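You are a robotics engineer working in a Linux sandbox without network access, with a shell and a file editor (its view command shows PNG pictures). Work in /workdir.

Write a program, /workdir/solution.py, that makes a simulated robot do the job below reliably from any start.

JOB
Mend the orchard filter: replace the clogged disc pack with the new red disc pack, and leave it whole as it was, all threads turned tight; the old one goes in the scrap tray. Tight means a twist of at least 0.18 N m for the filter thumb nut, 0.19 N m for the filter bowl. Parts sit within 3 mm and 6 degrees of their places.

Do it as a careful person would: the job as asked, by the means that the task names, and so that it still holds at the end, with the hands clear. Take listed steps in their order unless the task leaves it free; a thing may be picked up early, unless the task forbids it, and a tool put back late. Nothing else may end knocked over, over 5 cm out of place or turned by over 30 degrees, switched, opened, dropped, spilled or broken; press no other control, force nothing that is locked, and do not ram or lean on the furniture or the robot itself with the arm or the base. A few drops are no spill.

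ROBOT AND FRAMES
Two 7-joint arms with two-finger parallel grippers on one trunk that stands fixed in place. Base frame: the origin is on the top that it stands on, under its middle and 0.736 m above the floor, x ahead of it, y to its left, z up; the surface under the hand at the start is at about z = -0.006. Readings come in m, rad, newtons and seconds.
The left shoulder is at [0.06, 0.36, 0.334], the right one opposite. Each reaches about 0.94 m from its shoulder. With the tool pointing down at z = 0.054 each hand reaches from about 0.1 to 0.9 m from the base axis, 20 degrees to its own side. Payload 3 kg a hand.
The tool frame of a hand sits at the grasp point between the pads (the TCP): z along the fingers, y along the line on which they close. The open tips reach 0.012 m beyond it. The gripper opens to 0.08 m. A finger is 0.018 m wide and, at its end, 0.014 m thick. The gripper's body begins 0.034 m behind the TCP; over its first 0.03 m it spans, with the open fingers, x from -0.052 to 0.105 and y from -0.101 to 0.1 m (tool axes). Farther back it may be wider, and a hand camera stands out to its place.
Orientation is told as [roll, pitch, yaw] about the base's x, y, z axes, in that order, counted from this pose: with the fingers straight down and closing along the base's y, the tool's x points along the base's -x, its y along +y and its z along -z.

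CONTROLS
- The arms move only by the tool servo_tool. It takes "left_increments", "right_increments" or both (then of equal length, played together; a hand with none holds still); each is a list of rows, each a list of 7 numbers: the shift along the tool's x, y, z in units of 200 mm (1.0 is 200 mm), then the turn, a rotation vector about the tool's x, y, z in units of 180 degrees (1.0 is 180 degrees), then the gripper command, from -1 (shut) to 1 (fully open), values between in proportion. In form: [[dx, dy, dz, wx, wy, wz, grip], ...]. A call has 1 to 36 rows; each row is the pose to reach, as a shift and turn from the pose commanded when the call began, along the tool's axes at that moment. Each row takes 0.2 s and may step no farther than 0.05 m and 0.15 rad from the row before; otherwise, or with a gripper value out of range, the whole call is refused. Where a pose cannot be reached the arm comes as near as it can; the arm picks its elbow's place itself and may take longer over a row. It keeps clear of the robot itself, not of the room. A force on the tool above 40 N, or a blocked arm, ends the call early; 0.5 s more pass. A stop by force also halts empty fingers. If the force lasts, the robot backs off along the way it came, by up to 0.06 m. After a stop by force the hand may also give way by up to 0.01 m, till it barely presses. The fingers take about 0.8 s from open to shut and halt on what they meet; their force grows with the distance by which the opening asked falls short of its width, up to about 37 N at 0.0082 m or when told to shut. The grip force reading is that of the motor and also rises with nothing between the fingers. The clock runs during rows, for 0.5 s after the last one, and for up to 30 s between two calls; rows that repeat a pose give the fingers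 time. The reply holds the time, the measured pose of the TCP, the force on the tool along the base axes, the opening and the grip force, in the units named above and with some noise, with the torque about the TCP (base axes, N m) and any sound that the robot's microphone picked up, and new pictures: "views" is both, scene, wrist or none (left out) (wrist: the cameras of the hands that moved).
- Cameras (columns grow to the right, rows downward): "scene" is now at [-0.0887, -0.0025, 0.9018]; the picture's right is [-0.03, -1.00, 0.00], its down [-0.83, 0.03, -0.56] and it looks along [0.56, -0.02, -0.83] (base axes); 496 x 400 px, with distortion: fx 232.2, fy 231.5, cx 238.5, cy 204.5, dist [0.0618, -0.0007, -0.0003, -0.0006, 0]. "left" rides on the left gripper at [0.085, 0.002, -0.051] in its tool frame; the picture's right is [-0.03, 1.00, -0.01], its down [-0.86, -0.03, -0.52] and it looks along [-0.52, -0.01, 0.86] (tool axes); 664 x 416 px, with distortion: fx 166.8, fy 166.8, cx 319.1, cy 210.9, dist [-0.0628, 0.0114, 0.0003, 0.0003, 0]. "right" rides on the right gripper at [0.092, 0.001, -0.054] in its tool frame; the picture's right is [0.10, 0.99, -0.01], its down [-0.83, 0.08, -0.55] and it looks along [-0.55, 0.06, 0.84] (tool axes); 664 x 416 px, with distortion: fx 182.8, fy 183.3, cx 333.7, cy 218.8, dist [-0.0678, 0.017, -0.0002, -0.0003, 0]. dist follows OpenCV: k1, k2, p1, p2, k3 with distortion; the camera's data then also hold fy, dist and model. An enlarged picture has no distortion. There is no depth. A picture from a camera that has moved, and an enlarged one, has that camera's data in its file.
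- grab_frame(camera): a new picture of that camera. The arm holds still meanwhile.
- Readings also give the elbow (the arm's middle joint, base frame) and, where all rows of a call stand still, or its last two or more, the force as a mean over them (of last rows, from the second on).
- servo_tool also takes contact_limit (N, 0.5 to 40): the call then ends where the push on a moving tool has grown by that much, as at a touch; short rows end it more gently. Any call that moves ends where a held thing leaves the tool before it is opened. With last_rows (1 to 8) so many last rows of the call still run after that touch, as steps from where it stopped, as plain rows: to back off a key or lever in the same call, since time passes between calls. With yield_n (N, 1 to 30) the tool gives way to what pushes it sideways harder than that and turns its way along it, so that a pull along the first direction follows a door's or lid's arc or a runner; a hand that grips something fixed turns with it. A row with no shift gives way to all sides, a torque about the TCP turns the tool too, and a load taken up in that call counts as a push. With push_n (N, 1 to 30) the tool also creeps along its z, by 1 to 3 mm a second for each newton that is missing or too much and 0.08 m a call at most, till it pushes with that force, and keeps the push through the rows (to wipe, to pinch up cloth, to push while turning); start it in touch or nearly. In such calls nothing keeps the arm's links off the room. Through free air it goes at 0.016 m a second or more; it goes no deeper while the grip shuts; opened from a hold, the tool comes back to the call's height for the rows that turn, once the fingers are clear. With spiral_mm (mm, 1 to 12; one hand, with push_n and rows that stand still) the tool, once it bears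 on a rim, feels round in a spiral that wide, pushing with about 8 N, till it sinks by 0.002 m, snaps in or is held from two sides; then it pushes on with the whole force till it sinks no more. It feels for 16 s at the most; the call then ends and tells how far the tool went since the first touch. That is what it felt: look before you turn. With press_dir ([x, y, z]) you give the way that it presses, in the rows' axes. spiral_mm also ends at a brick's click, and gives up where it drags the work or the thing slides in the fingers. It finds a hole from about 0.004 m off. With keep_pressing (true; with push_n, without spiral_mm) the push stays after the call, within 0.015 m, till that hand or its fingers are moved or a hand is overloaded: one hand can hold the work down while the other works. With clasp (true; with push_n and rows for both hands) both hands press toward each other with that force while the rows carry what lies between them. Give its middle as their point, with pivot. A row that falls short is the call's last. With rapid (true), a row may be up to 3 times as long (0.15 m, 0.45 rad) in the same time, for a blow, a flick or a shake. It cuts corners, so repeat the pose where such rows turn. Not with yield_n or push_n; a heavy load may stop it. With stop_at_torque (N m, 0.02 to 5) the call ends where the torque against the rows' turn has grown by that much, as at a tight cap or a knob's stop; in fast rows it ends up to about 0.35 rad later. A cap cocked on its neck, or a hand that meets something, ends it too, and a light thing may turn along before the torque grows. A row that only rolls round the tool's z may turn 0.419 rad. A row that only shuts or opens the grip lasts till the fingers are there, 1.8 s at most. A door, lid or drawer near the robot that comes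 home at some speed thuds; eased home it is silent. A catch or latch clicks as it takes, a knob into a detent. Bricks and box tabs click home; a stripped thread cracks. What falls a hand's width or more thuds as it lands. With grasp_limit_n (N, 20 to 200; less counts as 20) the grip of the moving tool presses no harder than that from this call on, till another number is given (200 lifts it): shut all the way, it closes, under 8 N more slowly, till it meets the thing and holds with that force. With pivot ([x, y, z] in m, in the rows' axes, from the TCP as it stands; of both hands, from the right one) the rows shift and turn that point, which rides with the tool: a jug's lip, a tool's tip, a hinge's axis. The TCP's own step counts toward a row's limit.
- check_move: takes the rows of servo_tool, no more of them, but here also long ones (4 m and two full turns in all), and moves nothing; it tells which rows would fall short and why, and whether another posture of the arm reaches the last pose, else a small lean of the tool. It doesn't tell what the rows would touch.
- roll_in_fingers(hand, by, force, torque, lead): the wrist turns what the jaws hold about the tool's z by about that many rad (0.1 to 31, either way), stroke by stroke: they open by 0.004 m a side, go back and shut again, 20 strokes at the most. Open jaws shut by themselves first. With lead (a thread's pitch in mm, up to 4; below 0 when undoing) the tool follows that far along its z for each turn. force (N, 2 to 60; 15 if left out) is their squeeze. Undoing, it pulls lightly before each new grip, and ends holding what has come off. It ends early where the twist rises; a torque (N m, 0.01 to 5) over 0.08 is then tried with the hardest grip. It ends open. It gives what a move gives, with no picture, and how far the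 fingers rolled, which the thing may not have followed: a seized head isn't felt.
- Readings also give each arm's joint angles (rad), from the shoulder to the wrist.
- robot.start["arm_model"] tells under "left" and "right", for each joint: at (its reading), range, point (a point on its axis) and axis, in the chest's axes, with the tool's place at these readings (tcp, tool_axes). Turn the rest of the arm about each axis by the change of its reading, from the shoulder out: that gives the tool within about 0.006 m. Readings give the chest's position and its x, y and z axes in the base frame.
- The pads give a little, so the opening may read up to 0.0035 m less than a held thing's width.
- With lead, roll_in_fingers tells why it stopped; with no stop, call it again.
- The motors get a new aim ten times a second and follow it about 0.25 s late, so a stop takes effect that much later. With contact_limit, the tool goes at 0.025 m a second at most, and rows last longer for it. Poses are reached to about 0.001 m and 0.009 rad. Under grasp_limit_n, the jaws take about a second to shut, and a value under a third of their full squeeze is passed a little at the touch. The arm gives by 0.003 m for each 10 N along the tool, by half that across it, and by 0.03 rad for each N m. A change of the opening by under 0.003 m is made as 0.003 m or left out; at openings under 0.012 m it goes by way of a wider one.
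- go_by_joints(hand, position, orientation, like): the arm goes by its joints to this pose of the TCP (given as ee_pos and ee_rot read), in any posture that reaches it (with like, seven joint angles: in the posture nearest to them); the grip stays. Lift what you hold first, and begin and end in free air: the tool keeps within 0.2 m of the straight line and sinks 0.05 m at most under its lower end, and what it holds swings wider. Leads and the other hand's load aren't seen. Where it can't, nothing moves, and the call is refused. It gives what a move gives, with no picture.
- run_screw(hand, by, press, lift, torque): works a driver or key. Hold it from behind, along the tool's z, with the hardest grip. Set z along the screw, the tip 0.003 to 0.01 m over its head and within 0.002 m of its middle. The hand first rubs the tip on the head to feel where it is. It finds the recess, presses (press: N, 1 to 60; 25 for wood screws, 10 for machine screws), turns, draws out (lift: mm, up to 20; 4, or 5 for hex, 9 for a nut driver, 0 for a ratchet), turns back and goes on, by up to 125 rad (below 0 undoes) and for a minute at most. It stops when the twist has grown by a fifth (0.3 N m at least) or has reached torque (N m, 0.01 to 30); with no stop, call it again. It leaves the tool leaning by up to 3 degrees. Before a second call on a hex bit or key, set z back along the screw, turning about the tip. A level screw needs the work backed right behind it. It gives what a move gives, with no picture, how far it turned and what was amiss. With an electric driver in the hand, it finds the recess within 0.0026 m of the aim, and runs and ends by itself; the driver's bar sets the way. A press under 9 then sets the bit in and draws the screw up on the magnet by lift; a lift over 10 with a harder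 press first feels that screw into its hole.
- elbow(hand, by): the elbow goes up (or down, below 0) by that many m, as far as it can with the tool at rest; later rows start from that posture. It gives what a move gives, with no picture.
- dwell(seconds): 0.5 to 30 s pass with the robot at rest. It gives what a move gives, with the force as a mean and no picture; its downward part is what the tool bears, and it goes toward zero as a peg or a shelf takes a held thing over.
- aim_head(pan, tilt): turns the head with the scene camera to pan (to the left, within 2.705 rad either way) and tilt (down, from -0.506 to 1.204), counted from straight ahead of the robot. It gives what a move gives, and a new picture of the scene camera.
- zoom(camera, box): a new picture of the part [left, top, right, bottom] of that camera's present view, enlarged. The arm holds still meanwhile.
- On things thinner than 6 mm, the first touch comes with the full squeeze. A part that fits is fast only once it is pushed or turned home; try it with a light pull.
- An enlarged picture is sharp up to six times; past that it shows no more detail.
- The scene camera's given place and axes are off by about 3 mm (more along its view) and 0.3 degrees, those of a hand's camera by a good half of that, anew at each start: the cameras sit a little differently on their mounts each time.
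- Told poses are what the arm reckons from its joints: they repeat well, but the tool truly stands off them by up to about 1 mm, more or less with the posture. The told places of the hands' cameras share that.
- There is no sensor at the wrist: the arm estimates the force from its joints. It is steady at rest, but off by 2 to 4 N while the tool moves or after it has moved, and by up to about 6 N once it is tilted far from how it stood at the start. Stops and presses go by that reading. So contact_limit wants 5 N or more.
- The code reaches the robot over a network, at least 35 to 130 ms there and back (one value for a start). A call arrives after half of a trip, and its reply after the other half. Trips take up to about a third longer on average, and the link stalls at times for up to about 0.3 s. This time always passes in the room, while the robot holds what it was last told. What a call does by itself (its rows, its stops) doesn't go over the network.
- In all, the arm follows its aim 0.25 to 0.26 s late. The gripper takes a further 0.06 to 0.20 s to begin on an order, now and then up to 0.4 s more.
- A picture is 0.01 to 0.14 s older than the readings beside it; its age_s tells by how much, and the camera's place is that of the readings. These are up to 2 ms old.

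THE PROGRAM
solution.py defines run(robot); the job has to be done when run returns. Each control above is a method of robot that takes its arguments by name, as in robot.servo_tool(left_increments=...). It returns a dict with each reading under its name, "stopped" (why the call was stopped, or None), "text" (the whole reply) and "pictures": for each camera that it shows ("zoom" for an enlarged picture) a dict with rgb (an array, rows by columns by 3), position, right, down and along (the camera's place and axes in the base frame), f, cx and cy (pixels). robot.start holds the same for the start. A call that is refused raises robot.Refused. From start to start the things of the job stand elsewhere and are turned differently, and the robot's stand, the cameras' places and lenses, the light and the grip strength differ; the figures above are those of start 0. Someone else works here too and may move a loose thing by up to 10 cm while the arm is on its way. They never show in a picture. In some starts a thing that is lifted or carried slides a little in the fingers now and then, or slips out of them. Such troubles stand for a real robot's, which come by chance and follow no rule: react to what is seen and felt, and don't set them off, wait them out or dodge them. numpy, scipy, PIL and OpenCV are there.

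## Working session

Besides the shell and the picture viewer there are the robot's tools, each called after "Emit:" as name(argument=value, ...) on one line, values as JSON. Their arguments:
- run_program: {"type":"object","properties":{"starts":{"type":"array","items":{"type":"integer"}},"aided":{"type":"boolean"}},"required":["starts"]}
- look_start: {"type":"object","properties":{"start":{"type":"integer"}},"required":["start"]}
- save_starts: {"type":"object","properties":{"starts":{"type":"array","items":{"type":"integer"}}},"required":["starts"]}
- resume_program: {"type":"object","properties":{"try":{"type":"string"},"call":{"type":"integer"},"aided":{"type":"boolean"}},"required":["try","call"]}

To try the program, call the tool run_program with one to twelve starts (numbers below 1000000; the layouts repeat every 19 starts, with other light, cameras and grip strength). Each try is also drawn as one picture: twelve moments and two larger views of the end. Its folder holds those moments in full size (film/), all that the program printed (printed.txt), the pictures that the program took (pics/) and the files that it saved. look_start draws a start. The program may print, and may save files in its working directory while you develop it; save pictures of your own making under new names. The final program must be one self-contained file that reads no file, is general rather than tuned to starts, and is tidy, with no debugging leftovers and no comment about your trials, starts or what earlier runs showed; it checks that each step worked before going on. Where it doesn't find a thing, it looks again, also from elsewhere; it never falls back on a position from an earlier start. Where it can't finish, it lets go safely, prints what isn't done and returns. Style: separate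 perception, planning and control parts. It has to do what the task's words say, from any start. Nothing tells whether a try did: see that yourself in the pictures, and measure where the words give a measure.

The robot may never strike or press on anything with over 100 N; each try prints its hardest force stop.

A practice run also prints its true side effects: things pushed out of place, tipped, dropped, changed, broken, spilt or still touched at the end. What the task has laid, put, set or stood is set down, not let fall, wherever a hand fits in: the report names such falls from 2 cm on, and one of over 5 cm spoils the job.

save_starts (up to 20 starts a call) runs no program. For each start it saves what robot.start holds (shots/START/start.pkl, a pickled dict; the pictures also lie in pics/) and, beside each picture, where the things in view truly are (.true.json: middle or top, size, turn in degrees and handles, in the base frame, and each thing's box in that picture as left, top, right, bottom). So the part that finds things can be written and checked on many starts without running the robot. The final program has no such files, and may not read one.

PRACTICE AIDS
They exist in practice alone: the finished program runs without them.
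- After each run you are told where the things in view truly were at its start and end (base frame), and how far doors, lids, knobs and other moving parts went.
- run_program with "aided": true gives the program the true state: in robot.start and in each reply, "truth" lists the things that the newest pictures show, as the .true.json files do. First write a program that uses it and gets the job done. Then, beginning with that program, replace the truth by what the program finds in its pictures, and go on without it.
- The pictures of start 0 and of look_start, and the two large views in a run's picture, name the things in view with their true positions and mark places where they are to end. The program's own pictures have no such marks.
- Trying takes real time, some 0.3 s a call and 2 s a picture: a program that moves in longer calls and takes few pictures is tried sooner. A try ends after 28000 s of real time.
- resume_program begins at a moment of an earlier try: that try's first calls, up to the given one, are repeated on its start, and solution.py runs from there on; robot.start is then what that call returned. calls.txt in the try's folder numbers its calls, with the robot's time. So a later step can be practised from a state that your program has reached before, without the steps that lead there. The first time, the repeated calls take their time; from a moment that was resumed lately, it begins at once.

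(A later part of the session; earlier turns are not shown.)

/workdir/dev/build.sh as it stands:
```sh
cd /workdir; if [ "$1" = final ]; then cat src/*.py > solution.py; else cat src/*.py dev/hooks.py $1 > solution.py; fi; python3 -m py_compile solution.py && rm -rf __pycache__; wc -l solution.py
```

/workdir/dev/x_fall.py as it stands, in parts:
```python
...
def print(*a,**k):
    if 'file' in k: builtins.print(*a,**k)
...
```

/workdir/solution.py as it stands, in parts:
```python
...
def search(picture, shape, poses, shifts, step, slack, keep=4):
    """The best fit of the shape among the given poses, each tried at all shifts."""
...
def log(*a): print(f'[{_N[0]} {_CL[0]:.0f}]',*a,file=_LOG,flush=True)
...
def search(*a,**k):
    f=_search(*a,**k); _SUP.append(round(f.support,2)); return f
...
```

```bash
cd /workdir && grep -c "held up" runs/0[3478][358]_start[12]0*/printed.txt | grep -v ":0"; for f in runs/0[6-8]*/dev.log; do n=$(grep -c "TROUBLE the arm was held up" $f); [ $n -gt 0 ] && { echo $f $n; grep -B3 "TROUBLE the arm was held up" $f | grep "OFFAIM\|stopped" | head -2 | cut -c1-160; }; done; grep -h OFFAIM runs/0[6-8]*/dev.log | awk '{print}' | grep -c "mm \[ *-\?0\.[0-9]* *-\?0\.[0-9]* *-\?0\."
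```

```text
runs/038_start1002/printed.txt:1
runs/038_start1004/printed.txt:1
runs/038_start1007/printed.txt:1
runs/082_start2020/dev.log 1
[380 736]    OFFAIM mm [-13.6  -0.8  -1.2] mrad [-7.   3.9 23. ] F [-2.1 -0.1  0.6] q [-0.3 -0.5 -0.2  2.3 -0.1  1.3 -0.5]
[381 737]    OFFAIM mm [-13.6  -0.8  -1.2] mrad [-5.   3.9 23. ] F [-2.2 -0.3  0.7] q [-0.3 -0.5 -0.2  2.3 -0.1  1.3 -0.5]
runs/086_start6013/dev.log 5
[243 424]    OFFAIM mm [ 8.1 -2.2 -4.1] mrad [  1.5  -2.9 -14.8] F [-0.9 -0.5 -0.3] q [ 0.4 -0.3 -0.3  2.4 -0.3  1.3 -0.7]
[244 425]    OFFAIM mm [ 8.2 -2.2 -4.2] mrad [  2.7  -1.9 -18.7] F [-0.9 -0.1 -0.8] q [ 0.4 -0.3 -0.3  2.4 -0.3  1.3 -0.7]
runs/086_start6015/dev.log 1
[238 422]    OFFAIM mm [-8.6  1.3 -4.4] mrad [-0.3  3.7 16.8] F [-0.2 -0.5  0.5] q [ 0.4 -0.6 -0.6  2.5 -0.4  1.3 -0.4]
[239 423]    OFFAIM mm [-8.8  1.2 -4.2] mrad [-2.3 -1.3 16.8] F [-0.6 -1.   0.4] q [ 0.4 -0.6 -0.6  2.5 -0.4  1.3 -0.4]
runs/087_start6013/dev.log 1
[587 930]    OFFAIM mm [-17.7   2.4   1.4] mrad [ 0.1 -9.  29.2] F [-0.7  1.4  1. ] q [-0.  -0.7 -0.2  2.5 -0.1  1.3 -0.3]
[588 931]    OFFAIM mm [-17.6   2.6   1.4] mrad [ 2.1 -7.  29.2] F [-0.6  1.2  0.9] q [-0.  -0.7 -0.2  2.5 -0.1  1.3 -0.3]
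7
```

```bash
cd /workdir && awk 'length>100 {print FILENAME": "FNR}' src/*.py; sh dev/build.sh final; python3 - <<'EOF'
import ast,re,collections
s=open('/workdir/solution.py').read()
t=ast.parse(s)
names=set()
for n in ast.walk(t):
    if isinstance(n,(ast.FunctionDef,ast.ClassDef)): names.add(n.name)
for n in t.body:
    if isinstance(n,ast.Assign):
        for x in n.targets:
            for y in ast.walk(x):
                if isinstance(y,ast.Name): names.add(y.id)
    if isinstance(n,(ast.Import,ast.ImportFrom)):
        for a in n.names: names.add((a.asname or a.name).split('.')[0])
c=collections.Counter(re.findall(r'\w+',s))
print('unused:',[n for n in names if c[n]<2])
print([w for w in ('truth','open(','pickle','log(','dev','TODO') if w in s and re.search(r'\b'+re.escape(w),s)])
EOF
python3 -m pyflakes solution.py 2>&1 | head; cp solution.py my/final_088.py; rm -rf my/src_088; cp -r src my/src_088; head -30 solution.py
```

```text
1895 solution.py
unused: ['__matmul__', 'run']
['log(']
python3.13: No module named pyflakes
"""Mends the orchard filter: swaps the clogged disc pack for the red one and screws it shut again.

After some geometry and the makes of the things come perception, planning and control.
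Lengths are in metres and angles in radians; places are in the base frame unless said otherwise.
"""
import copy
import itertools
import math
from contextlib import suppress
from dataclasses import dataclass
from functools import partial

import cv2
import numpy as np
from scipy import ndimage
from scipy.spatial.transform import Rotation

# ==================================================================================================
# Geometry
# ==================================================================================================

X, Y, UP = np.eye(3)
LEVEL = X + Y
DEGREE = math.pi / 180


def unit(vector):
    return vector / np.maximum(np.linalg.norm(vector, axis=-1, keepdims=True), 1e-12)
```

```bash
cd /workdir && grep -n "log(" solution.py
```

```text
368:        green = np.log(self.smooth + 5) @ np.float32([-1, 2, -1])
379:        return np.log(np.dstack([red / green, blue / green, (red + green + blue) / 3 / usual]))
390:            tone = cv2.GaussianBlur(np.log(self.rgb + 25), (0, 0), sigma)
530:        tone = np.log(self.picture.smooth + 5)
```

Emit:
run_program(starts=[2036,2037,2038,2039,2040,2041,2042,2043,2044,2045,2046,2047])

```text
start 2036: the program ran to its end; ended at 904 s after 611 calls; force stops 0; side effects: none; picture: runs/088_start2036/film.png
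truly, at the start (base frame, m): filter head middle [0.317, -0.025, 0.07], turned 134.0 degrees; red disc pack middle [0.471, -0.183, 0.003], turned 134.0 degrees; yellow disc pack middle [0.317, -0.025, 0.093], turned 134.0 degrees; blue disc pack middle [0.317, -0.025, 0.115], turned 134.0 degrees; filter collar middle [0.317, -0.025, 0.131], turned 134.0 degrees; filter thumb nut middle [0.317, -0.025, 0.145], turned -74.0 degrees; filter bowl middle [0.317, -0.025, 0.117], turned 134.0 degrees; clogged disc pack middle [0.317, -0.025, 0.071], turned 134.0 degrees; filter scrap top [0.177, 0.25, -0.004], turned 125.0 degrees; filter spares board middle [0.556, -0.139, 0.001], turned 148.0 degrees; orchard filter leaflet middle [0.197, -0.221, 0.124], turned 132.0 degrees
truly, at the end (base frame, m): filter head middle [0.317, -0.025, 0.07], turned 134.0 degrees; red disc pack middle [0.317, -0.025, 0.071], turned -171.0 degrees; yellow disc pack middle [0.317, -0.025, 0.093], turned 149.0 degrees; blue disc pack middle [0.317, -0.025, 0.115], turned 49.0 degrees; filter collar middle [0.317, -0.026, 0.131], turned 66.0 degrees; filter thumb nut middle [0.317, -0.025, 0.144], turned -57.0 degrees; filter bowl middle [0.317, -0.025, 0.117], turned 50.0 degrees; clogged disc pack middle [0.196, 0.23, 0.007], turned 5.0 degrees; filter scrap top [0.178, 0.251, -0.004], turned 125.0 degrees; orange t-shirt middle [0.522, -0.522, 0.029], its own corners (two of the hem, then the upper outer ends) [[0.567, -0.472, -0.001], [0.531, -0.516, -0.001], [0.43, -0.481, -0.001], [0.616, -0.535, -0.001]], the middle of its top edge [0.443, -0.59, 0.0], 21% lying open; small wash basket middle [0.512, -0.518, 0.025], turned 137.0 degrees
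Trying again, since a part slipped out of the fingers.
The filter is mended, and the clogged pack is in the tray.

start 2037: the program ran to its end; ended at 810 s after 532 calls; force stops 0; side effects: none; picture: runs/088_start2037/film.png
truly, at the start (base frame, m): filter head middle [0.592, -0.045, 0.071], turned 101.0 degrees; red disc pack middle [0.506, -0.27, 0.01], turned 92.0 degrees; yellow disc pack middle [0.592, -0.045, 0.094], turned 101.0 degrees; blue disc pack middle [0.592, -0.045, 0.116], turned 101.0 degrees; filter collar middle [0.592, -0.045, 0.132], turned 101.0 degrees; filter thumb nut middle [0.592, -0.045, 0.146], turned -54.0 degrees; filter bowl middle [0.592, -0.045, 0.119], turned 101.0 degrees; clogged disc pack middle [0.592, -0.045, 0.072], turned 101.0 degrees; filter scrap top [0.461, 0.184, -0.003], turned 111.0 degrees; scrap tray middle [0.461, 0.184, 0.008], turned 111.0 degrees; filter spares board middle [0.587, -0.242, 0.002], turned 144.0 degrees
truly, at the end (base frame, m): filter head middle [0.592, -0.045, 0.071], turned 101.0 degrees; red disc pack middle [0.592, -0.045, 0.072], turned 173.0 degrees; yellow disc pack middle [0.593, -0.045, 0.094], turned 159.0 degrees; blue disc pack middle [0.592, -0.045, 0.116], turned 101.0 degrees; filter collar middle [0.593, -0.045, 0.132], turned 96.0 degrees; filter thumb nut middle [0.592, -0.045, 0.145], turned -154.0 degrees; filter bowl middle [0.592, -0.045, 0.119], turned -139.0 degrees; clogged disc pack middle [0.455, 0.18, 0.008], turned -179.0 degrees; filter scrap top [0.461, 0.184, -0.003], turned 111.0 degrees; orange t-shirt middle [0.299, -0.586, 0.031], its own corners (two of the hem, then the upper outer ends) [[0.365, -0.571, 0.001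], [0.311, -0.586, 0.001], [0.247, -0.5, 0.0], [0.369, -0.65, 0.0]], the middle of its top edge [0.196, -0.597, 0.001], 21% lying open; small wash basket middle [0.294, -0.577, 0.026], turned 102.0 degrees
The filter is mended, and the clogged pack is in the tray.

start 2038: the program ran to its end; ended at 833 s after 548 calls; force stops 0; side effects: none; picture: runs/088_start2038/film.png
truly, at the start (base frame, m): filter head middle [0.564, -0.106, 0.076], turned 100.0 degrees; red disc pack middle [0.602, -0.323, 0.017], turned 100.0 degrees; yellow disc pack middle [0.564, -0.106, 0.099], turned 100.0 degrees; blue disc pack middle [0.564, -0.106, 0.121], turned 100.0 degrees; filter collar middle [0.564, -0.106, 0.137], turned 100.0 degrees; filter thumb nut middle [0.564, -0.106, 0.152], turned -41.0 degrees; filter bowl middle [0.564, -0.106, 0.126], turned 84.0 degrees; clogged disc pack middle [0.564, -0.106, 0.077], turned 100.0 degrees; filter scrap top [0.489, 0.186, 0.002], turned 99.0 degrees; filter spares board middle [0.58, -0.386, 0.007], turned 72.0 degrees; scrap tray middle [0.489, 0.186, 0.013], turned 99.0 degrees
truly, at the end (base frame, m): filter head middle [0.564, -0.106, 0.076], turned 100.0 degrees; red disc pack middle [0.564, -0.106, 0.077], turned 130.0 degrees; yellow disc pack middle [0.564, -0.107, 0.099], turned 100.0 degrees; blue disc pack middle [0.564, -0.106, 0.121], turned 100.0 degrees; filter collar middle [0.564, -0.106, 0.137], turned 109.0 degrees; filter thumb nut middle [0.564, -0.106, 0.15], turned -3.0 degrees; filter bowl middle [0.564, -0.106, 0.123], turned 48.0 degrees; clogged disc pack middle [0.475, 0.183, 0.013], turned 165.0 degrees; filter scrap top [0.489, 0.186, 0.002], turned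 99.0 degrees; orange t-shirt middle [0.306, -0.606, 0.035], its own corners (two of the hem, then the upper outer ends) [[0.372, -0.593, 0.005], [0.318, -0.606, 0.005], [0.257, -0.518, 0.005], [0.373, -0.672, 0.005]], the middle of its top edge [0.203, -0.613, 0.006], 21% lying open; small wash basket middle [0.301, -0.597, 0.031], turned 100.0 degrees
The filter is mended, and the clogged pack is in the tray.

start 2039: the program ran to its end; ended at 882 s after 565 calls; force stops 0; side effects: none; picture: runs/088_start2039/film.png
truly, at the start (base frame, m): filter head middle [0.401, -0.093, 0.071], turned 106.0 degrees; red disc pack middle [0.557, -0.251, 0.004], turned 118.0 degrees; yellow disc pack middle [0.401, -0.093, 0.094], turned 106.0 degrees; blue disc pack middle [0.401, -0.093, 0.116], turned 106.0 degrees; filter collar middle [0.401, -0.093, 0.132], turned 106.0 degrees; filter thumb nut middle [0.401, -0.093, 0.146], turned 104.0 degrees; filter bowl middle [0.401, -0.093, 0.119], turned 106.0 degrees; clogged disc pack middle [0.401, -0.093, 0.072], turned 106.0 degrees; filter scrap top [0.395, 0.149, -0.003], turned 103.0 degrees; filter spares board middle [0.508, -0.336, 0.002], turned 122.0 degrees
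truly, at the end (base frame, m): filter head middle [0.401, -0.093, 0.071], turned 106.0 degrees; red disc pack middle [0.402, -0.093, 0.072], turned -61.0 degrees; yellow disc pack middle [0.401, -0.093, 0.094], turned 94.0 degrees; blue disc pack middle [0.402, -0.093, 0.116], turned 21.0 degrees; filter collar middle [0.402, -0.094, 0.132], turned 57.0 degrees; filter thumb nut middle [0.401, -0.093, 0.145], turned -55.0 degrees; filter bowl middle [0.401, -0.093, 0.119], turned -7.0 degrees; clogged disc pack middle [0.404, 0.15, 0.008], turned 31.0 degrees; filter scrap top [0.395, 0.149, -0.003], turned 103.0 degrees; orange t-shirt middle [0.286, -0.603, 0.031], its own corners (two of the hem, then the upper outer ends) [[0.351, -0.588, 0.001], [0.297, -0.603, 0.001], [0.234, -0.517, 0.0], [0.355, -0.667, 0.0]], the middle of its top edge [0.183, -0.613, 0.001], 21% lying open; small wash basket middle [0.28, -0.594, 0.026], turned 102.0 degrees
The filter is mended, and the clogged pack is in the tray.

start 2040: the program ran to its end; ended at 973 s after 609 calls; force stops 0; side effects: none; picture: runs/088_start2040/film.png
truly, at the start (base frame, m): filter head middle [0.501, -0.052, 0.07], turned 102.0 degrees; red disc pack middle [0.545, -0.268, 0.01], turned 102.0 degrees; yellow disc pack middle [0.501, -0.052, 0.092], turned 102.0 degrees; blue disc pack middle [0.501, -0.052, 0.114], turned 102.0 degrees; filter collar middle [0.501, -0.052, 0.13], turned 102.0 degrees; filter thumb nut middle [0.501, -0.052, 0.143], turned 102.0 degrees; filter bowl middle [0.501, -0.052, 0.117], turned 102.0 degrees; clogged disc pack middle [0.501, -0.052, 0.07], turned 102.0 degrees; filter scrap top [0.499, 0.159, -0.005], turned 89.0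 degrees; scrap tray middle [0.499, 0.159, 0.006], turned 89.0 degrees; filter spares board middle [0.493, -0.28, 0.0], turned 108.0 degrees
truly, at the end (base frame, m): filter head middle [0.5, -0.053, 0.07], turned 101.0 degrees; red disc pack middle [0.501, -0.052, 0.07], turned -124.0 degrees; yellow disc pack middle [0.501, -0.052, 0.092], turned 106.0 degrees; blue disc pack middle [0.5, -0.053, 0.114], turned -6.0 degrees; filter collar middle [0.5, -0.052, 0.13], turned 107.0 degrees; filter thumb nut middle [0.5, -0.053, 0.143], turned -145.0 degrees; filter bowl middle [0.5, -0.053, 0.117], turned -32.0 degrees; clogged disc pack middle [0.492, 0.16, 0.006], turned 167.0 degrees; filter scrap top [0.499, 0.159, -0.005], turned 89.0 degrees; orange t-shirt middle [0.277, -0.586, 0.029], its own corners (two of the hem, then the upper outer ends) [[0.343, -0.577, -0.001], [0.288, -0.587, -0.001], [0.232, -0.496, -0.002], [0.34, -0.656, -0.002]], the middle of its top edge [0.173, -0.588, -0.001], 21% lying open; small wash basket middle [0.272, -0.577, 0.024], turned 97.0 degrees
Trying again, since a part slipped out of the fingers.
The filter is mended, and the clogged pack is in the tray.

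start 2041: the program ran to its end; ended at 865 s after 520 calls; force stops 0; side effects: none; picture: runs/088_start2041/film.png
truly, at the start (base frame, m): filter head middle [0.477, -0.162, 0.069], turned 67.0 degrees; red disc pack middle [0.5, -0.391, 0.007], turned 79.0 degrees; yellow disc pack middle [0.477, -0.162, 0.092], turned 67.0 degrees; blue disc pack middle [0.477, -0.162, 0.114], turned 67.0 degrees; filter collar middle [0.477, -0.162, 0.13], turned 67.0 degrees; filter thumb nut middle [0.477, -0.162, 0.142], turned 67.0 degrees; filter bowl middle [0.477, -0.162, 0.119], turned -12.0 degrees; clogged disc pack middle [0.477, -0.162, 0.07], turned 67.0 degrees; filter scrap top [0.507, 0.128, -0.005], turned 90.0 degrees; filter spares board middle [0.578, -0.371, 0.0], turned 131.0 degrees; scrap tray middle [0.507, 0.128, 0.006], turned 90.0 degrees
truly, at the end (base frame, m): filter head middle [0.477, -0.162, 0.069], turned 67.0 degrees; red disc pack middle [0.476, -0.161, 0.07], turned 129.0 degrees; yellow disc pack middle [0.477, -0.161, 0.092], turned 68.0 degrees; blue disc pack middle [0.477, -0.162, 0.114], turned 97.0 degrees; filter collar middle [0.477, -0.162, 0.129], turned 97.0 degrees; filter thumb nut middle [0.477, -0.162, 0.142], turned 82.0 degrees; filter bowl middle [0.477, -0.162, 0.116], turned -100.0 degrees; clogged disc pack middle [0.494, 0.126, 0.006], turned 157.0 degrees; filter scrap top [0.507, 0.128, -0.005], turned 90.0 degrees; orange t-shirt middle [0.229, -0.593, 0.028], its own corners (two of the hem, then the upper outer ends) [[0.296, -0.59, -0.002], [0.24, -0.595, -0.002], [0.194, -0.498, -0.002], [0.285, -0.669, -0.002]], the middle of its top edge [0.126, -0.584, -0.002], 21%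 lying open; small wash basket middle [0.225, -0.583, 0.024], turned 91.0 degrees
The filter is mended, and the clogged pack is in the tray.

start 2042: the program ran to its end; ended at 865 s after 524 calls; force stops 0; side effects: none; picture: runs/088_start2042/film.png
truly, at the start (base frame, m): filter head middle [0.472, 0.09, 0.078], turned 157.0 degrees; red disc pack middle [0.607, -0.072, 0.019], turned 152.0 degrees; yellow disc pack middle [0.472, 0.09, 0.101], turned 157.0 degrees; blue disc pack middle [0.472, 0.09, 0.123], turned 157.0 degrees; filter collar middle [0.472, 0.09, 0.139], turned 157.0 degrees; filter thumb nut middle [0.472, 0.09, 0.152], turned -74.0 degrees; filter bowl middle [0.472, 0.09, 0.127], turned -43.0 degrees; clogged disc pack middle [0.472, 0.09, 0.079], turned 157.0 degrees; filter scrap top [0.193, 0.159, 0.004], turned 131.0 degrees; filter spares board middle [0.645, -0.102, 0.009], turned 170.0 degrees
truly, at the end (base frame, m): filter head middle [0.472, 0.09, 0.078], turned 157.0 degrees; red disc pack middle [0.472, 0.09, 0.079], turned 136.0 degrees; yellow disc pack middle [0.472, 0.09, 0.101], turned 127.0 degrees; blue disc pack middle [0.472, 0.09, 0.123], turned 72.0 degrees; filter collar middle [0.472, 0.09, 0.139], turned 167.0 degrees; filter thumb nut middle [0.472, 0.09, 0.152], turned 44.0 degrees; filter bowl middle [0.472, 0.09, 0.125], turned 151.0 degrees; clogged disc pack middle [0.192, 0.16, 0.015], turned 66.0 degrees; filter scrap top [0.193, 0.159, 0.004], turned 131.0 degrees; orange t-shirt middle [0.602, -0.49, 0.037], its own corners (two of the hem, then the upper outer ends) [[0.64, -0.434, 0.007], [0.611, -0.482, 0.007], [0.506, -0.461, 0.007], [0.697, -0.49, 0.007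]], the middle of its top edge [0.533, -0.567, 0.008], 21% lying open
The filter is mended, and the clogged pack is in the tray.

start 2043: the program ran to its end; ended at 896 s after 554 calls; force stops 0; side effects: none; picture: runs/088_start2043/film.png
truly, at the start (base frame, m): filter head middle [0.455, -0.114, 0.074], turned 75.0 degrees; red disc pack middle [0.505, -0.363, 0.015], turned 86.0 degrees; yellow disc pack middle [0.455, -0.114, 0.097], turned 75.0 degrees; blue disc pack middle [0.455, -0.114, 0.119], turned 75.0 degrees; filter collar middle [0.455, -0.114, 0.135], turned 75.0 degrees; filter thumb nut middle [0.455, -0.114, 0.148], turned 75.0 degrees; filter bowl middle [0.455, -0.114, 0.123], turned -119.0 degrees; clogged disc pack middle [0.455, -0.114, 0.075], turned 75.0 degrees; filter scrap top [0.492, 0.155, 0.0], turned 91.0 degrees; filter spares board middle [0.486, -0.302, 0.005], turned 88.0 degrees; scrap tray middle [0.492, 0.155, 0.011], turned 91.0 degrees
truly, at the end (base frame, m): filter head middle [0.455, -0.114, 0.074], turned 75.0 degrees; red disc pack middle [0.455, -0.113, 0.075], turned 96.0 degrees; yellow disc pack middle [0.455, -0.113, 0.097], turned 75.0 degrees; blue disc pack middle [0.455, -0.113, 0.119], turned 115.0 degrees; filter collar middle [0.454, -0.113, 0.135], turned 135.0 degrees; filter thumb nut middle [0.455, -0.114, 0.148], turned -35.0 degrees; filter bowl middle [0.455, -0.114, 0.122], turned -119.0 degrees; clogged disc pack middle [0.481, 0.157, 0.011], turned 161.0 degrees; filter scrap top [0.492, 0.155, 0.0], turned 91.0 degrees; orange t-shirt middle [0.176, -0.629, 0.032], its own corners (two of the hem, then the upper outer ends) [[0.245, -0.635, 0.004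], [0.188, -0.631, 0.004], [0.155, -0.531, 0.003], [0.223, -0.723, 0.003]], the middle of its top edge [0.073, -0.606, 0.004], 22% lying open
The filter is mended, and the clogged pack is in the tray.

start 2044: the program ran to its end; ended at 929 s after 580 calls; force stops 0; side effects: none; picture: runs/088_start2044/film.png
truly, at the start (base frame, m): filter head middle [0.556, 0.053, 0.069], turned 126.0 degrees; red disc pack middle [0.601, -0.172, 0.007], turned 118.0 degrees; yellow disc pack middle [0.556, 0.053, 0.092], turned 126.0 degrees; blue disc pack middle [0.556, 0.053, 0.114], turned 126.0 degrees; filter collar middle [0.556, 0.053, 0.13], turned 126.0 degrees; filter thumb nut middle [0.556, 0.053, 0.143], turned 126.0 degrees; filter bowl middle [0.556, 0.053, 0.117], turned -115.0 degrees; clogged disc pack middle [0.556, 0.053, 0.07], turned 126.0 degrees; filter scrap top [0.423, 0.282, -0.005], turned 106.0 degrees; scrap tray middle [0.423, 0.282, 0.006], turned 106.0 degrees; filter spares board middle [0.531, -0.224, 0.0], turned 89.0 degrees
truly, at the end (base frame, m): filter head middle [0.556, 0.053, 0.069], turned 126.0 degrees; red disc pack middle [0.556, 0.053, 0.07], turned -104.0 degrees; yellow disc pack middle [0.556, 0.054, 0.092], turned 127.0 degrees; blue disc pack middle [0.556, 0.053, 0.114], turned -149.0 degrees; filter collar middle [0.556, 0.053, 0.13], turned -171.0 degrees; filter thumb nut middle [0.556, 0.053, 0.143], turned -34.0 degrees; filter bowl middle [0.556, 0.053, 0.116], turned 53.0 degrees; clogged disc pack middle [0.418, 0.278, 0.006], turned 163.0 degrees; filter scrap top [0.423, 0.282, -0.005], turned 106.0 degrees; orange t-shirt middle [0.307, -0.521, 0.028], its own corners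 (two of the hem, then the upper outer ends) [[0.372, -0.503, -0.002], [0.319, -0.52, -0.002], [0.252, -0.437, -0.002], [0.38, -0.582, -0.002]], the middle of its top edge [0.205, -0.536, -0.001], 21% lying open; small wash basket middle [0.302, -0.512, 0.024], turned 105.0 degrees
Trying again, since a part slipped out of the fingers.
The filter is mended, and the clogged pack is in the tray.

start 2045: the program ran to its end; ended at 1001 s after 625 calls; force stops 0; side effects: none; picture: runs/088_start2045/film.png
truly, at the start (base frame, m): filter head middle [0.328, -0.057, 0.076], turned 131.0 degrees; red disc pack middle [0.542, -0.136, 0.017], turned 141.0 degrees; yellow disc pack middle [0.328, -0.057, 0.099], turned 131.0 degrees; blue disc pack middle [0.328, -0.057, 0.121], turned 131.0 degrees; filter collar middle [0.328, -0.057, 0.137], turned 131.0 degrees; filter thumb nut middle [0.328, -0.057, 0.151], turned -79.0 degrees; filter bowl middle [0.328, -0.057, 0.126], turned 57.0 degrees; clogged disc pack middle [0.328, -0.057, 0.077], turned 131.0 degrees; filter scrap top [0.194, 0.13, 0.002], turned 152.0 degrees; orange t-shirt middle [0.558, -0.506, 0.036], its own corners (two of the hem, then the upper outer ends) [[0.598, -0.452, 0.006], [0.566, -0.499, 0.006], [0.462, -0.473, 0.005], [0.652, -0.51, 0.005]], the middle of its top edge [0.485, -0.58, 0.006], 21% lying open; filter spares board middle [0.56, -0.077, 0.007], turned 180.0 degrees; small wash basket middle [0.548, -0.503, 0.031], turned 142.0 degrees
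truly, at the end (base frame, m): filter head middle [0.328, -0.057, 0.076], turned 131.0 degrees; red disc pack middle [0.328, -0.057, 0.077], turned 156.0 degrees; yellow disc pack middle [0.328, -0.056, 0.099], turned 127.0 degrees; blue disc pack middle [0.328, -0.057, 0.121], turned 140.0 degrees; filter collar middle [0.328, -0.057, 0.137], turned -69.0 degrees; filter thumb nut middle [0.328, -0.057, 0.15], turned -131.0 degrees; filter bowl middle [0.328, -0.057, 0.124], turned 173.0 degrees; clogged disc pack middle [0.194, 0.138, 0.013], turned 72.0 degrees; filter scrap top [0.194, 0.13, 0.002], turned 152.0 degrees; orange t-shirt middle [0.558, -0.506, 0.036], its own corners (two of the hem, then the upper outer ends) [[0.598, -0.452, 0.006], [0.566, -0.499, 0.006], [0.462, -0.473, 0.005], [0.652, -0.51, 0.005]], the middle of its top edge [0.485, -0.58, 0.006], 21% lying open; small wash basket middle [0.548, -0.503, 0.031], turned 142.0 degrees
The filter is mended, and the clogged pack is in the tray.

start 2046: the program ran to its end; ended at 876 s after 570 calls; force stops 0; side effects: none; picture: runs/088_start2046/film.png
truly, at the start (base frame, m): filter head middle [0.411, -0.013, 0.076], turned 150.0 degrees; red disc pack middle [0.516, -0.211, 0.017], turned 134.0 degrees; yellow disc pack middle [0.411, -0.013, 0.099], turned 150.0 degrees; blue disc pack middle [0.411, -0.013, 0.121], turned 150.0 degrees; filter collar middle [0.411, -0.013, 0.137], turned 150.0 degrees; filter thumb nut middle [0.411, -0.013, 0.151], turned -159.0 degrees; filter bowl middle [0.411, -0.013, 0.125], turned 38.0 degrees; clogged disc pack middle [0.411, -0.013, 0.077], turned 150.0 degrees; filter scrap top [0.292, 0.162, 0.002], turned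 125.0 degrees; filter spares board middle [0.566, -0.225, 0.007], turned 171.0 degrees
truly, at the end (base frame, m): filter head middle [0.411, -0.014, 0.076], turned 150.0 degrees; red disc pack middle [0.411, -0.014, 0.077], turned 144.0 degrees; yellow disc pack middle [0.411, -0.013, 0.099], turned 159.0 degrees; blue disc pack middle [0.411, -0.013, 0.121], turned 69.0 degrees; filter collar middle [0.411, -0.014, 0.136], turned 69.0 degrees; filter thumb nut middle [0.411, -0.014, 0.149], turned -142.0 degrees; filter bowl middle [0.411, -0.014, 0.123], turned 16.0 degrees; clogged disc pack middle [0.304, 0.17, 0.013], turned 65.0 degrees; filter scrap top [0.292, 0.162, 0.002], turned 125.0 degrees; orange t-shirt middle [0.528, -0.577, 0.035], its own corners (two of the hem, then the upper outer ends) [[0.576, -0.53, 0.005], [0.538, -0.571, 0.005], [0.439, -0.531, 0.005], [0.621, -0.596, 0.005]], the middle of its top edge [0.445, -0.64, 0.005], 21% lying open; small wash basket middle [0.519, -0.573, 0.031], turned 133.0 degrees
The filter is mended, and the clogged pack is in the tray.

start 2047: the program ran to its end; ended at 870 s after 556 calls; force stops 0; side effects: none; picture: runs/088_start2047/film.png
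truly, at the start (base frame, m): filter head middle [0.476, -0.082, 0.074], turned 119.0 degrees; red disc pack middle [0.581, -0.275, 0.015], turned 119.0 degrees; yellow disc pack middle [0.476, -0.082, 0.097], turned 119.0 degrees; blue disc pack middle [0.476, -0.082, 0.119], turned 119.0 degrees; filter collar middle [0.476, -0.082, 0.135], turned 119.0 degrees; filter thumb nut middle [0.476, -0.082, 0.148], turned 119.0 degrees; filter bowl middle [0.476, -0.082, 0.124], turned 105.0 degrees; clogged disc pack middle [0.476, -0.082, 0.075], turned 119.0 degrees; filter scrap top [0.421, 0.192, 0.0], turned 113.0 degrees; scrap tray middle [0.421, 0.192, 0.011], turned 113.0 degrees; filter spares board middle [0.54, -0.29, 0.005], turned 138.0 degrees; orchard filter leaflet middle [0.223, -0.071, 0.129], turned 107.0 degrees
truly, at the end (base frame, m): filter head middle [0.476, -0.082, 0.074], turned 119.0 degrees; red disc pack middle [0.476, -0.083, 0.075], turned -121.0 degrees; yellow disc pack middle [0.475, -0.082, 0.097], turned 129.0 degrees; blue disc pack middle [0.476, -0.083, 0.119], turned -116.0 degrees; filter collar middle [0.476, -0.083, 0.135], turned 126.0 degrees; filter thumb nut middle [0.476, -0.082, 0.148], turned -5.0 degrees; filter bowl middle [0.476, -0.082, 0.122], turned 96.0 degrees; clogged disc pack middle [0.431, 0.175, 0.011], turned 134.0 degrees; filter scrap top [0.421, 0.192, 0.0], turned 113.0 degrees; orange t-shirt middle [0.335, -0.586, 0.033], its own corners (two of the hem, then the upper outer ends) [[0.4, -0.568, 0.004], [0.347, -0.585, 0.003], [0.28, -0.502, 0.003], [0.407, -0.647, 0.003]], the middle of its top edge [0.233, -0.6, 0.004], 21% lying open; small wash basket middle [0.329, -0.577, 0.029],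 turned 104.0 degrees
The filter is mended, and the clogged pack is in the tray.
```

View /workdir/runs/088_start2036/film.png

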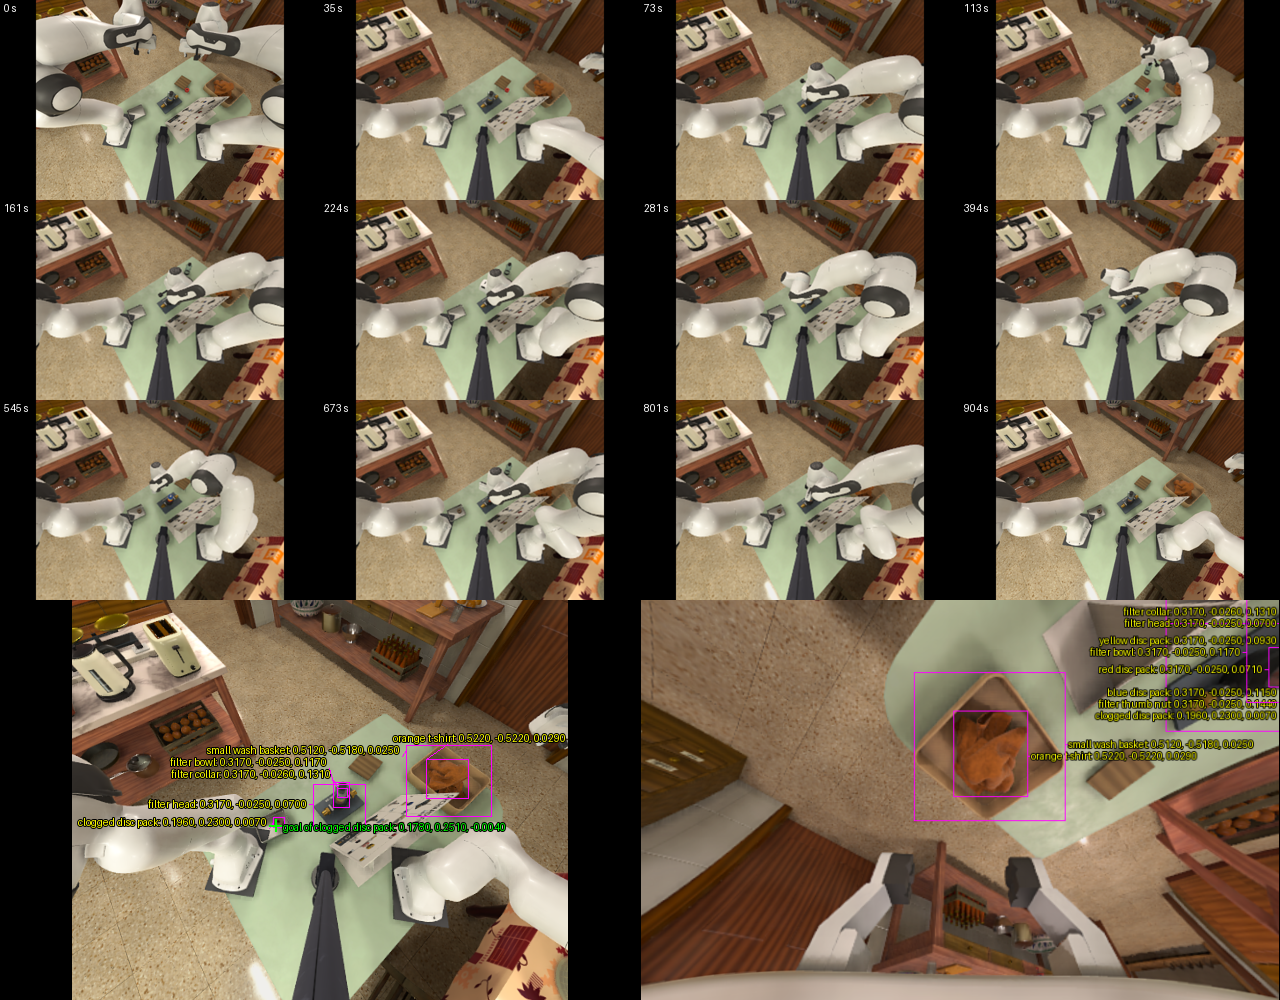

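View /workdir/runs/088_start2040/film.png

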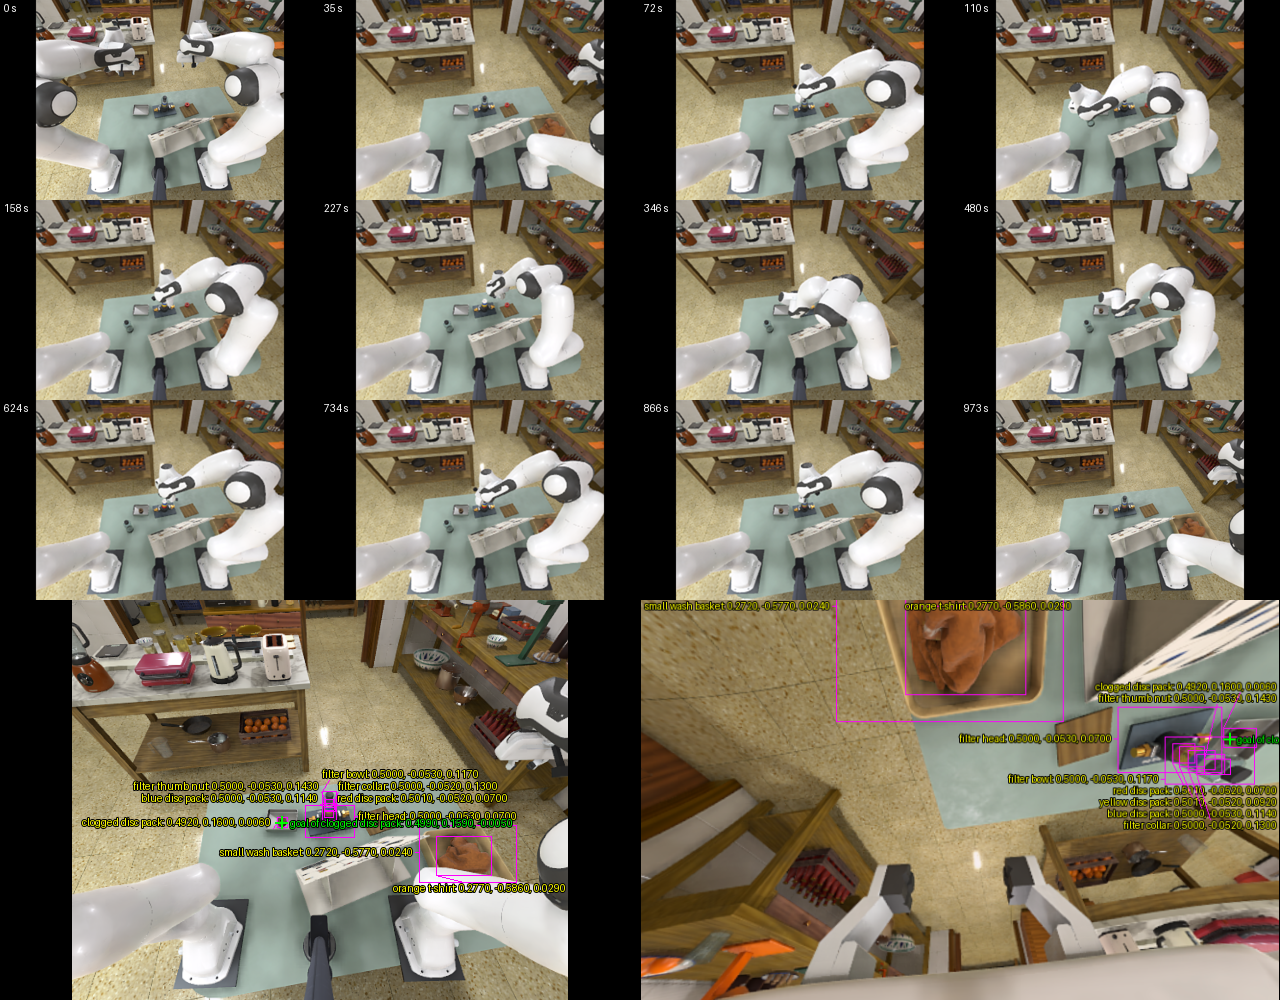

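View /workdir/runs/088_start2044/film.png

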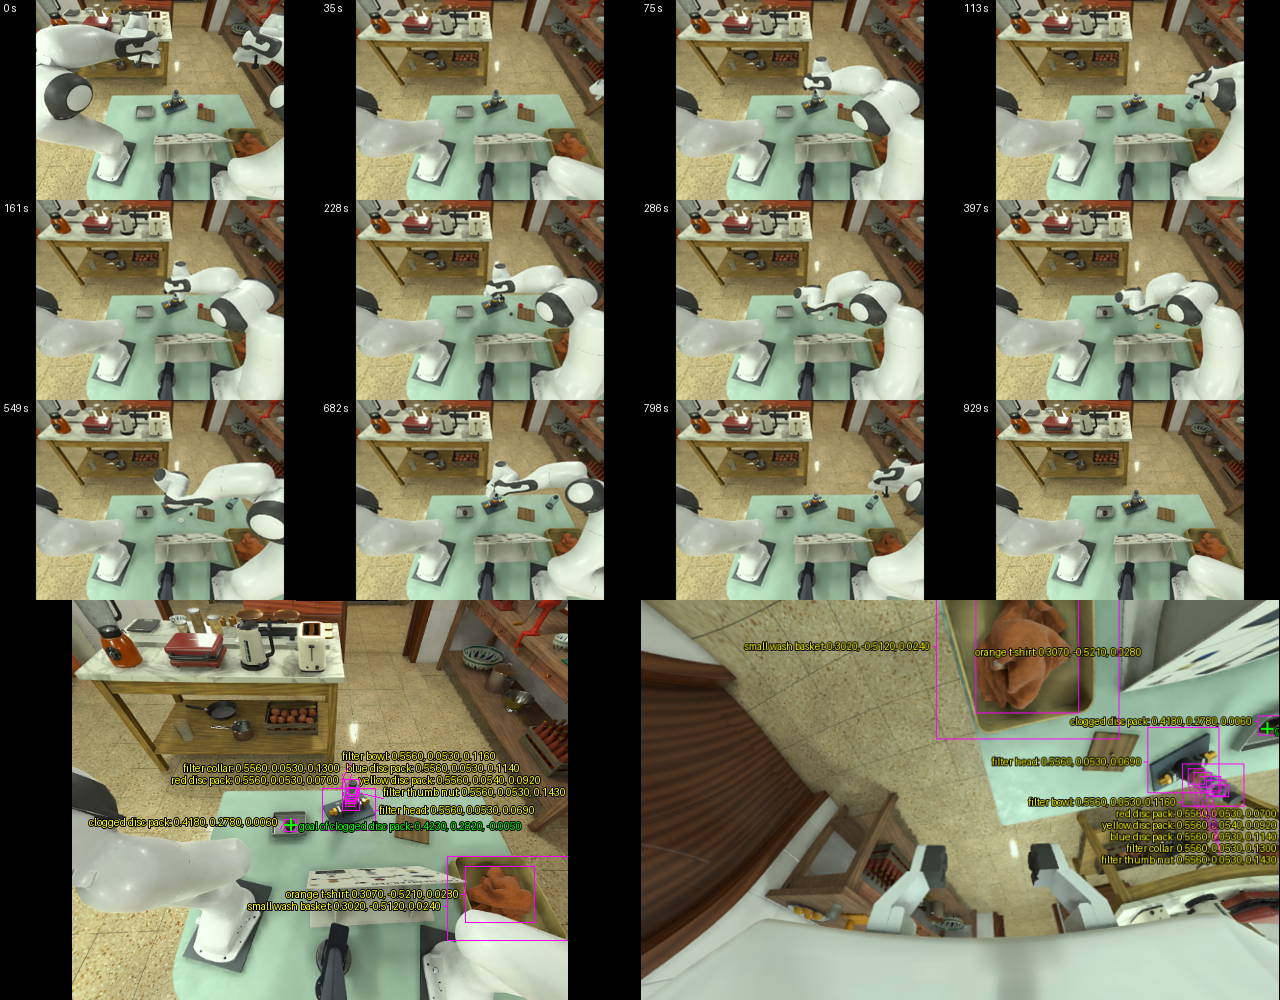

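```bash
cd /workdir && cmp solution.py my/final_088.py && echo same && grep -n "#" solution.py | grep -v "=====" | cut -c1-140 | grep -i "start \|run \|trial\|earlier\|debug"; grep -n "print(" solution.py; cat runs/088_start2036/printed.txt
```

```text
same
1405:                print(f"Trying again, since {trouble}.")
1886:            print(f"Could not {what}, since {trouble}.")
1888:                print(f"Not done: {shortcoming}.")
1891:        print("The filter is mended, and the clogged pack is in the tray.")
1895:        print(f"The hand is not clear, since {trouble}.")
Trying again, since a part slipped out of the fingers.
The filter is mended, and the clogged pack is in the tray.
```

```bash
cd /workdir && for d in runs/038_* runs/045_* runs/073_* runs/083_*; do grep -q "is mended" $d/printed.txt || { echo "== $d"; head -2 $d/printed.txt; grep "Could not" $d/printed.txt; }; done; grep -l "is mended" runs/088_*/printed.txt | wc -l
```

```text
== runs/045_start2005
Trying again, since a part slipped out of the fingers.
Trying again, since the bowl is not to be found within reach.
Could not take the bowl off, since the bowl is not to be found within reach.
== runs/045_start2008
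Trying again, since the scrap tray is not to be seen.
Trying again, since the scrap tray is not to be seen.
Could not find the filter and the tray, since the scrap tray is not to be seen.
== runs/073_start2015
Trying again, since a part slipped out of the fingers.
Trying again, since a part slipped out of the fingers.
Could not fit the bowl, since the bowl is not to be found within reach.
== runs/073_start2020
Trying again, since a part slipped out of the fingers.
Trying again, since the bowl is no longer in the fingers.
Could not take the bowl off, since the bowl is not to be found within reach.
== runs/083_start2030
Trying again, since a part slipped out of the fingers.
Trying again, since a part slipped out of the fingers.
Could not fit the yellow disc pack, since the yellow disc pack is not to be found within reach.
== runs/083_start2035
Trying again, since a part slipped out of the fingers.
Trying again, since the red disc pack is not to be found within reach.
Could not fit the red disc pack, since the red disc pack is not to be found within reach.
12
```

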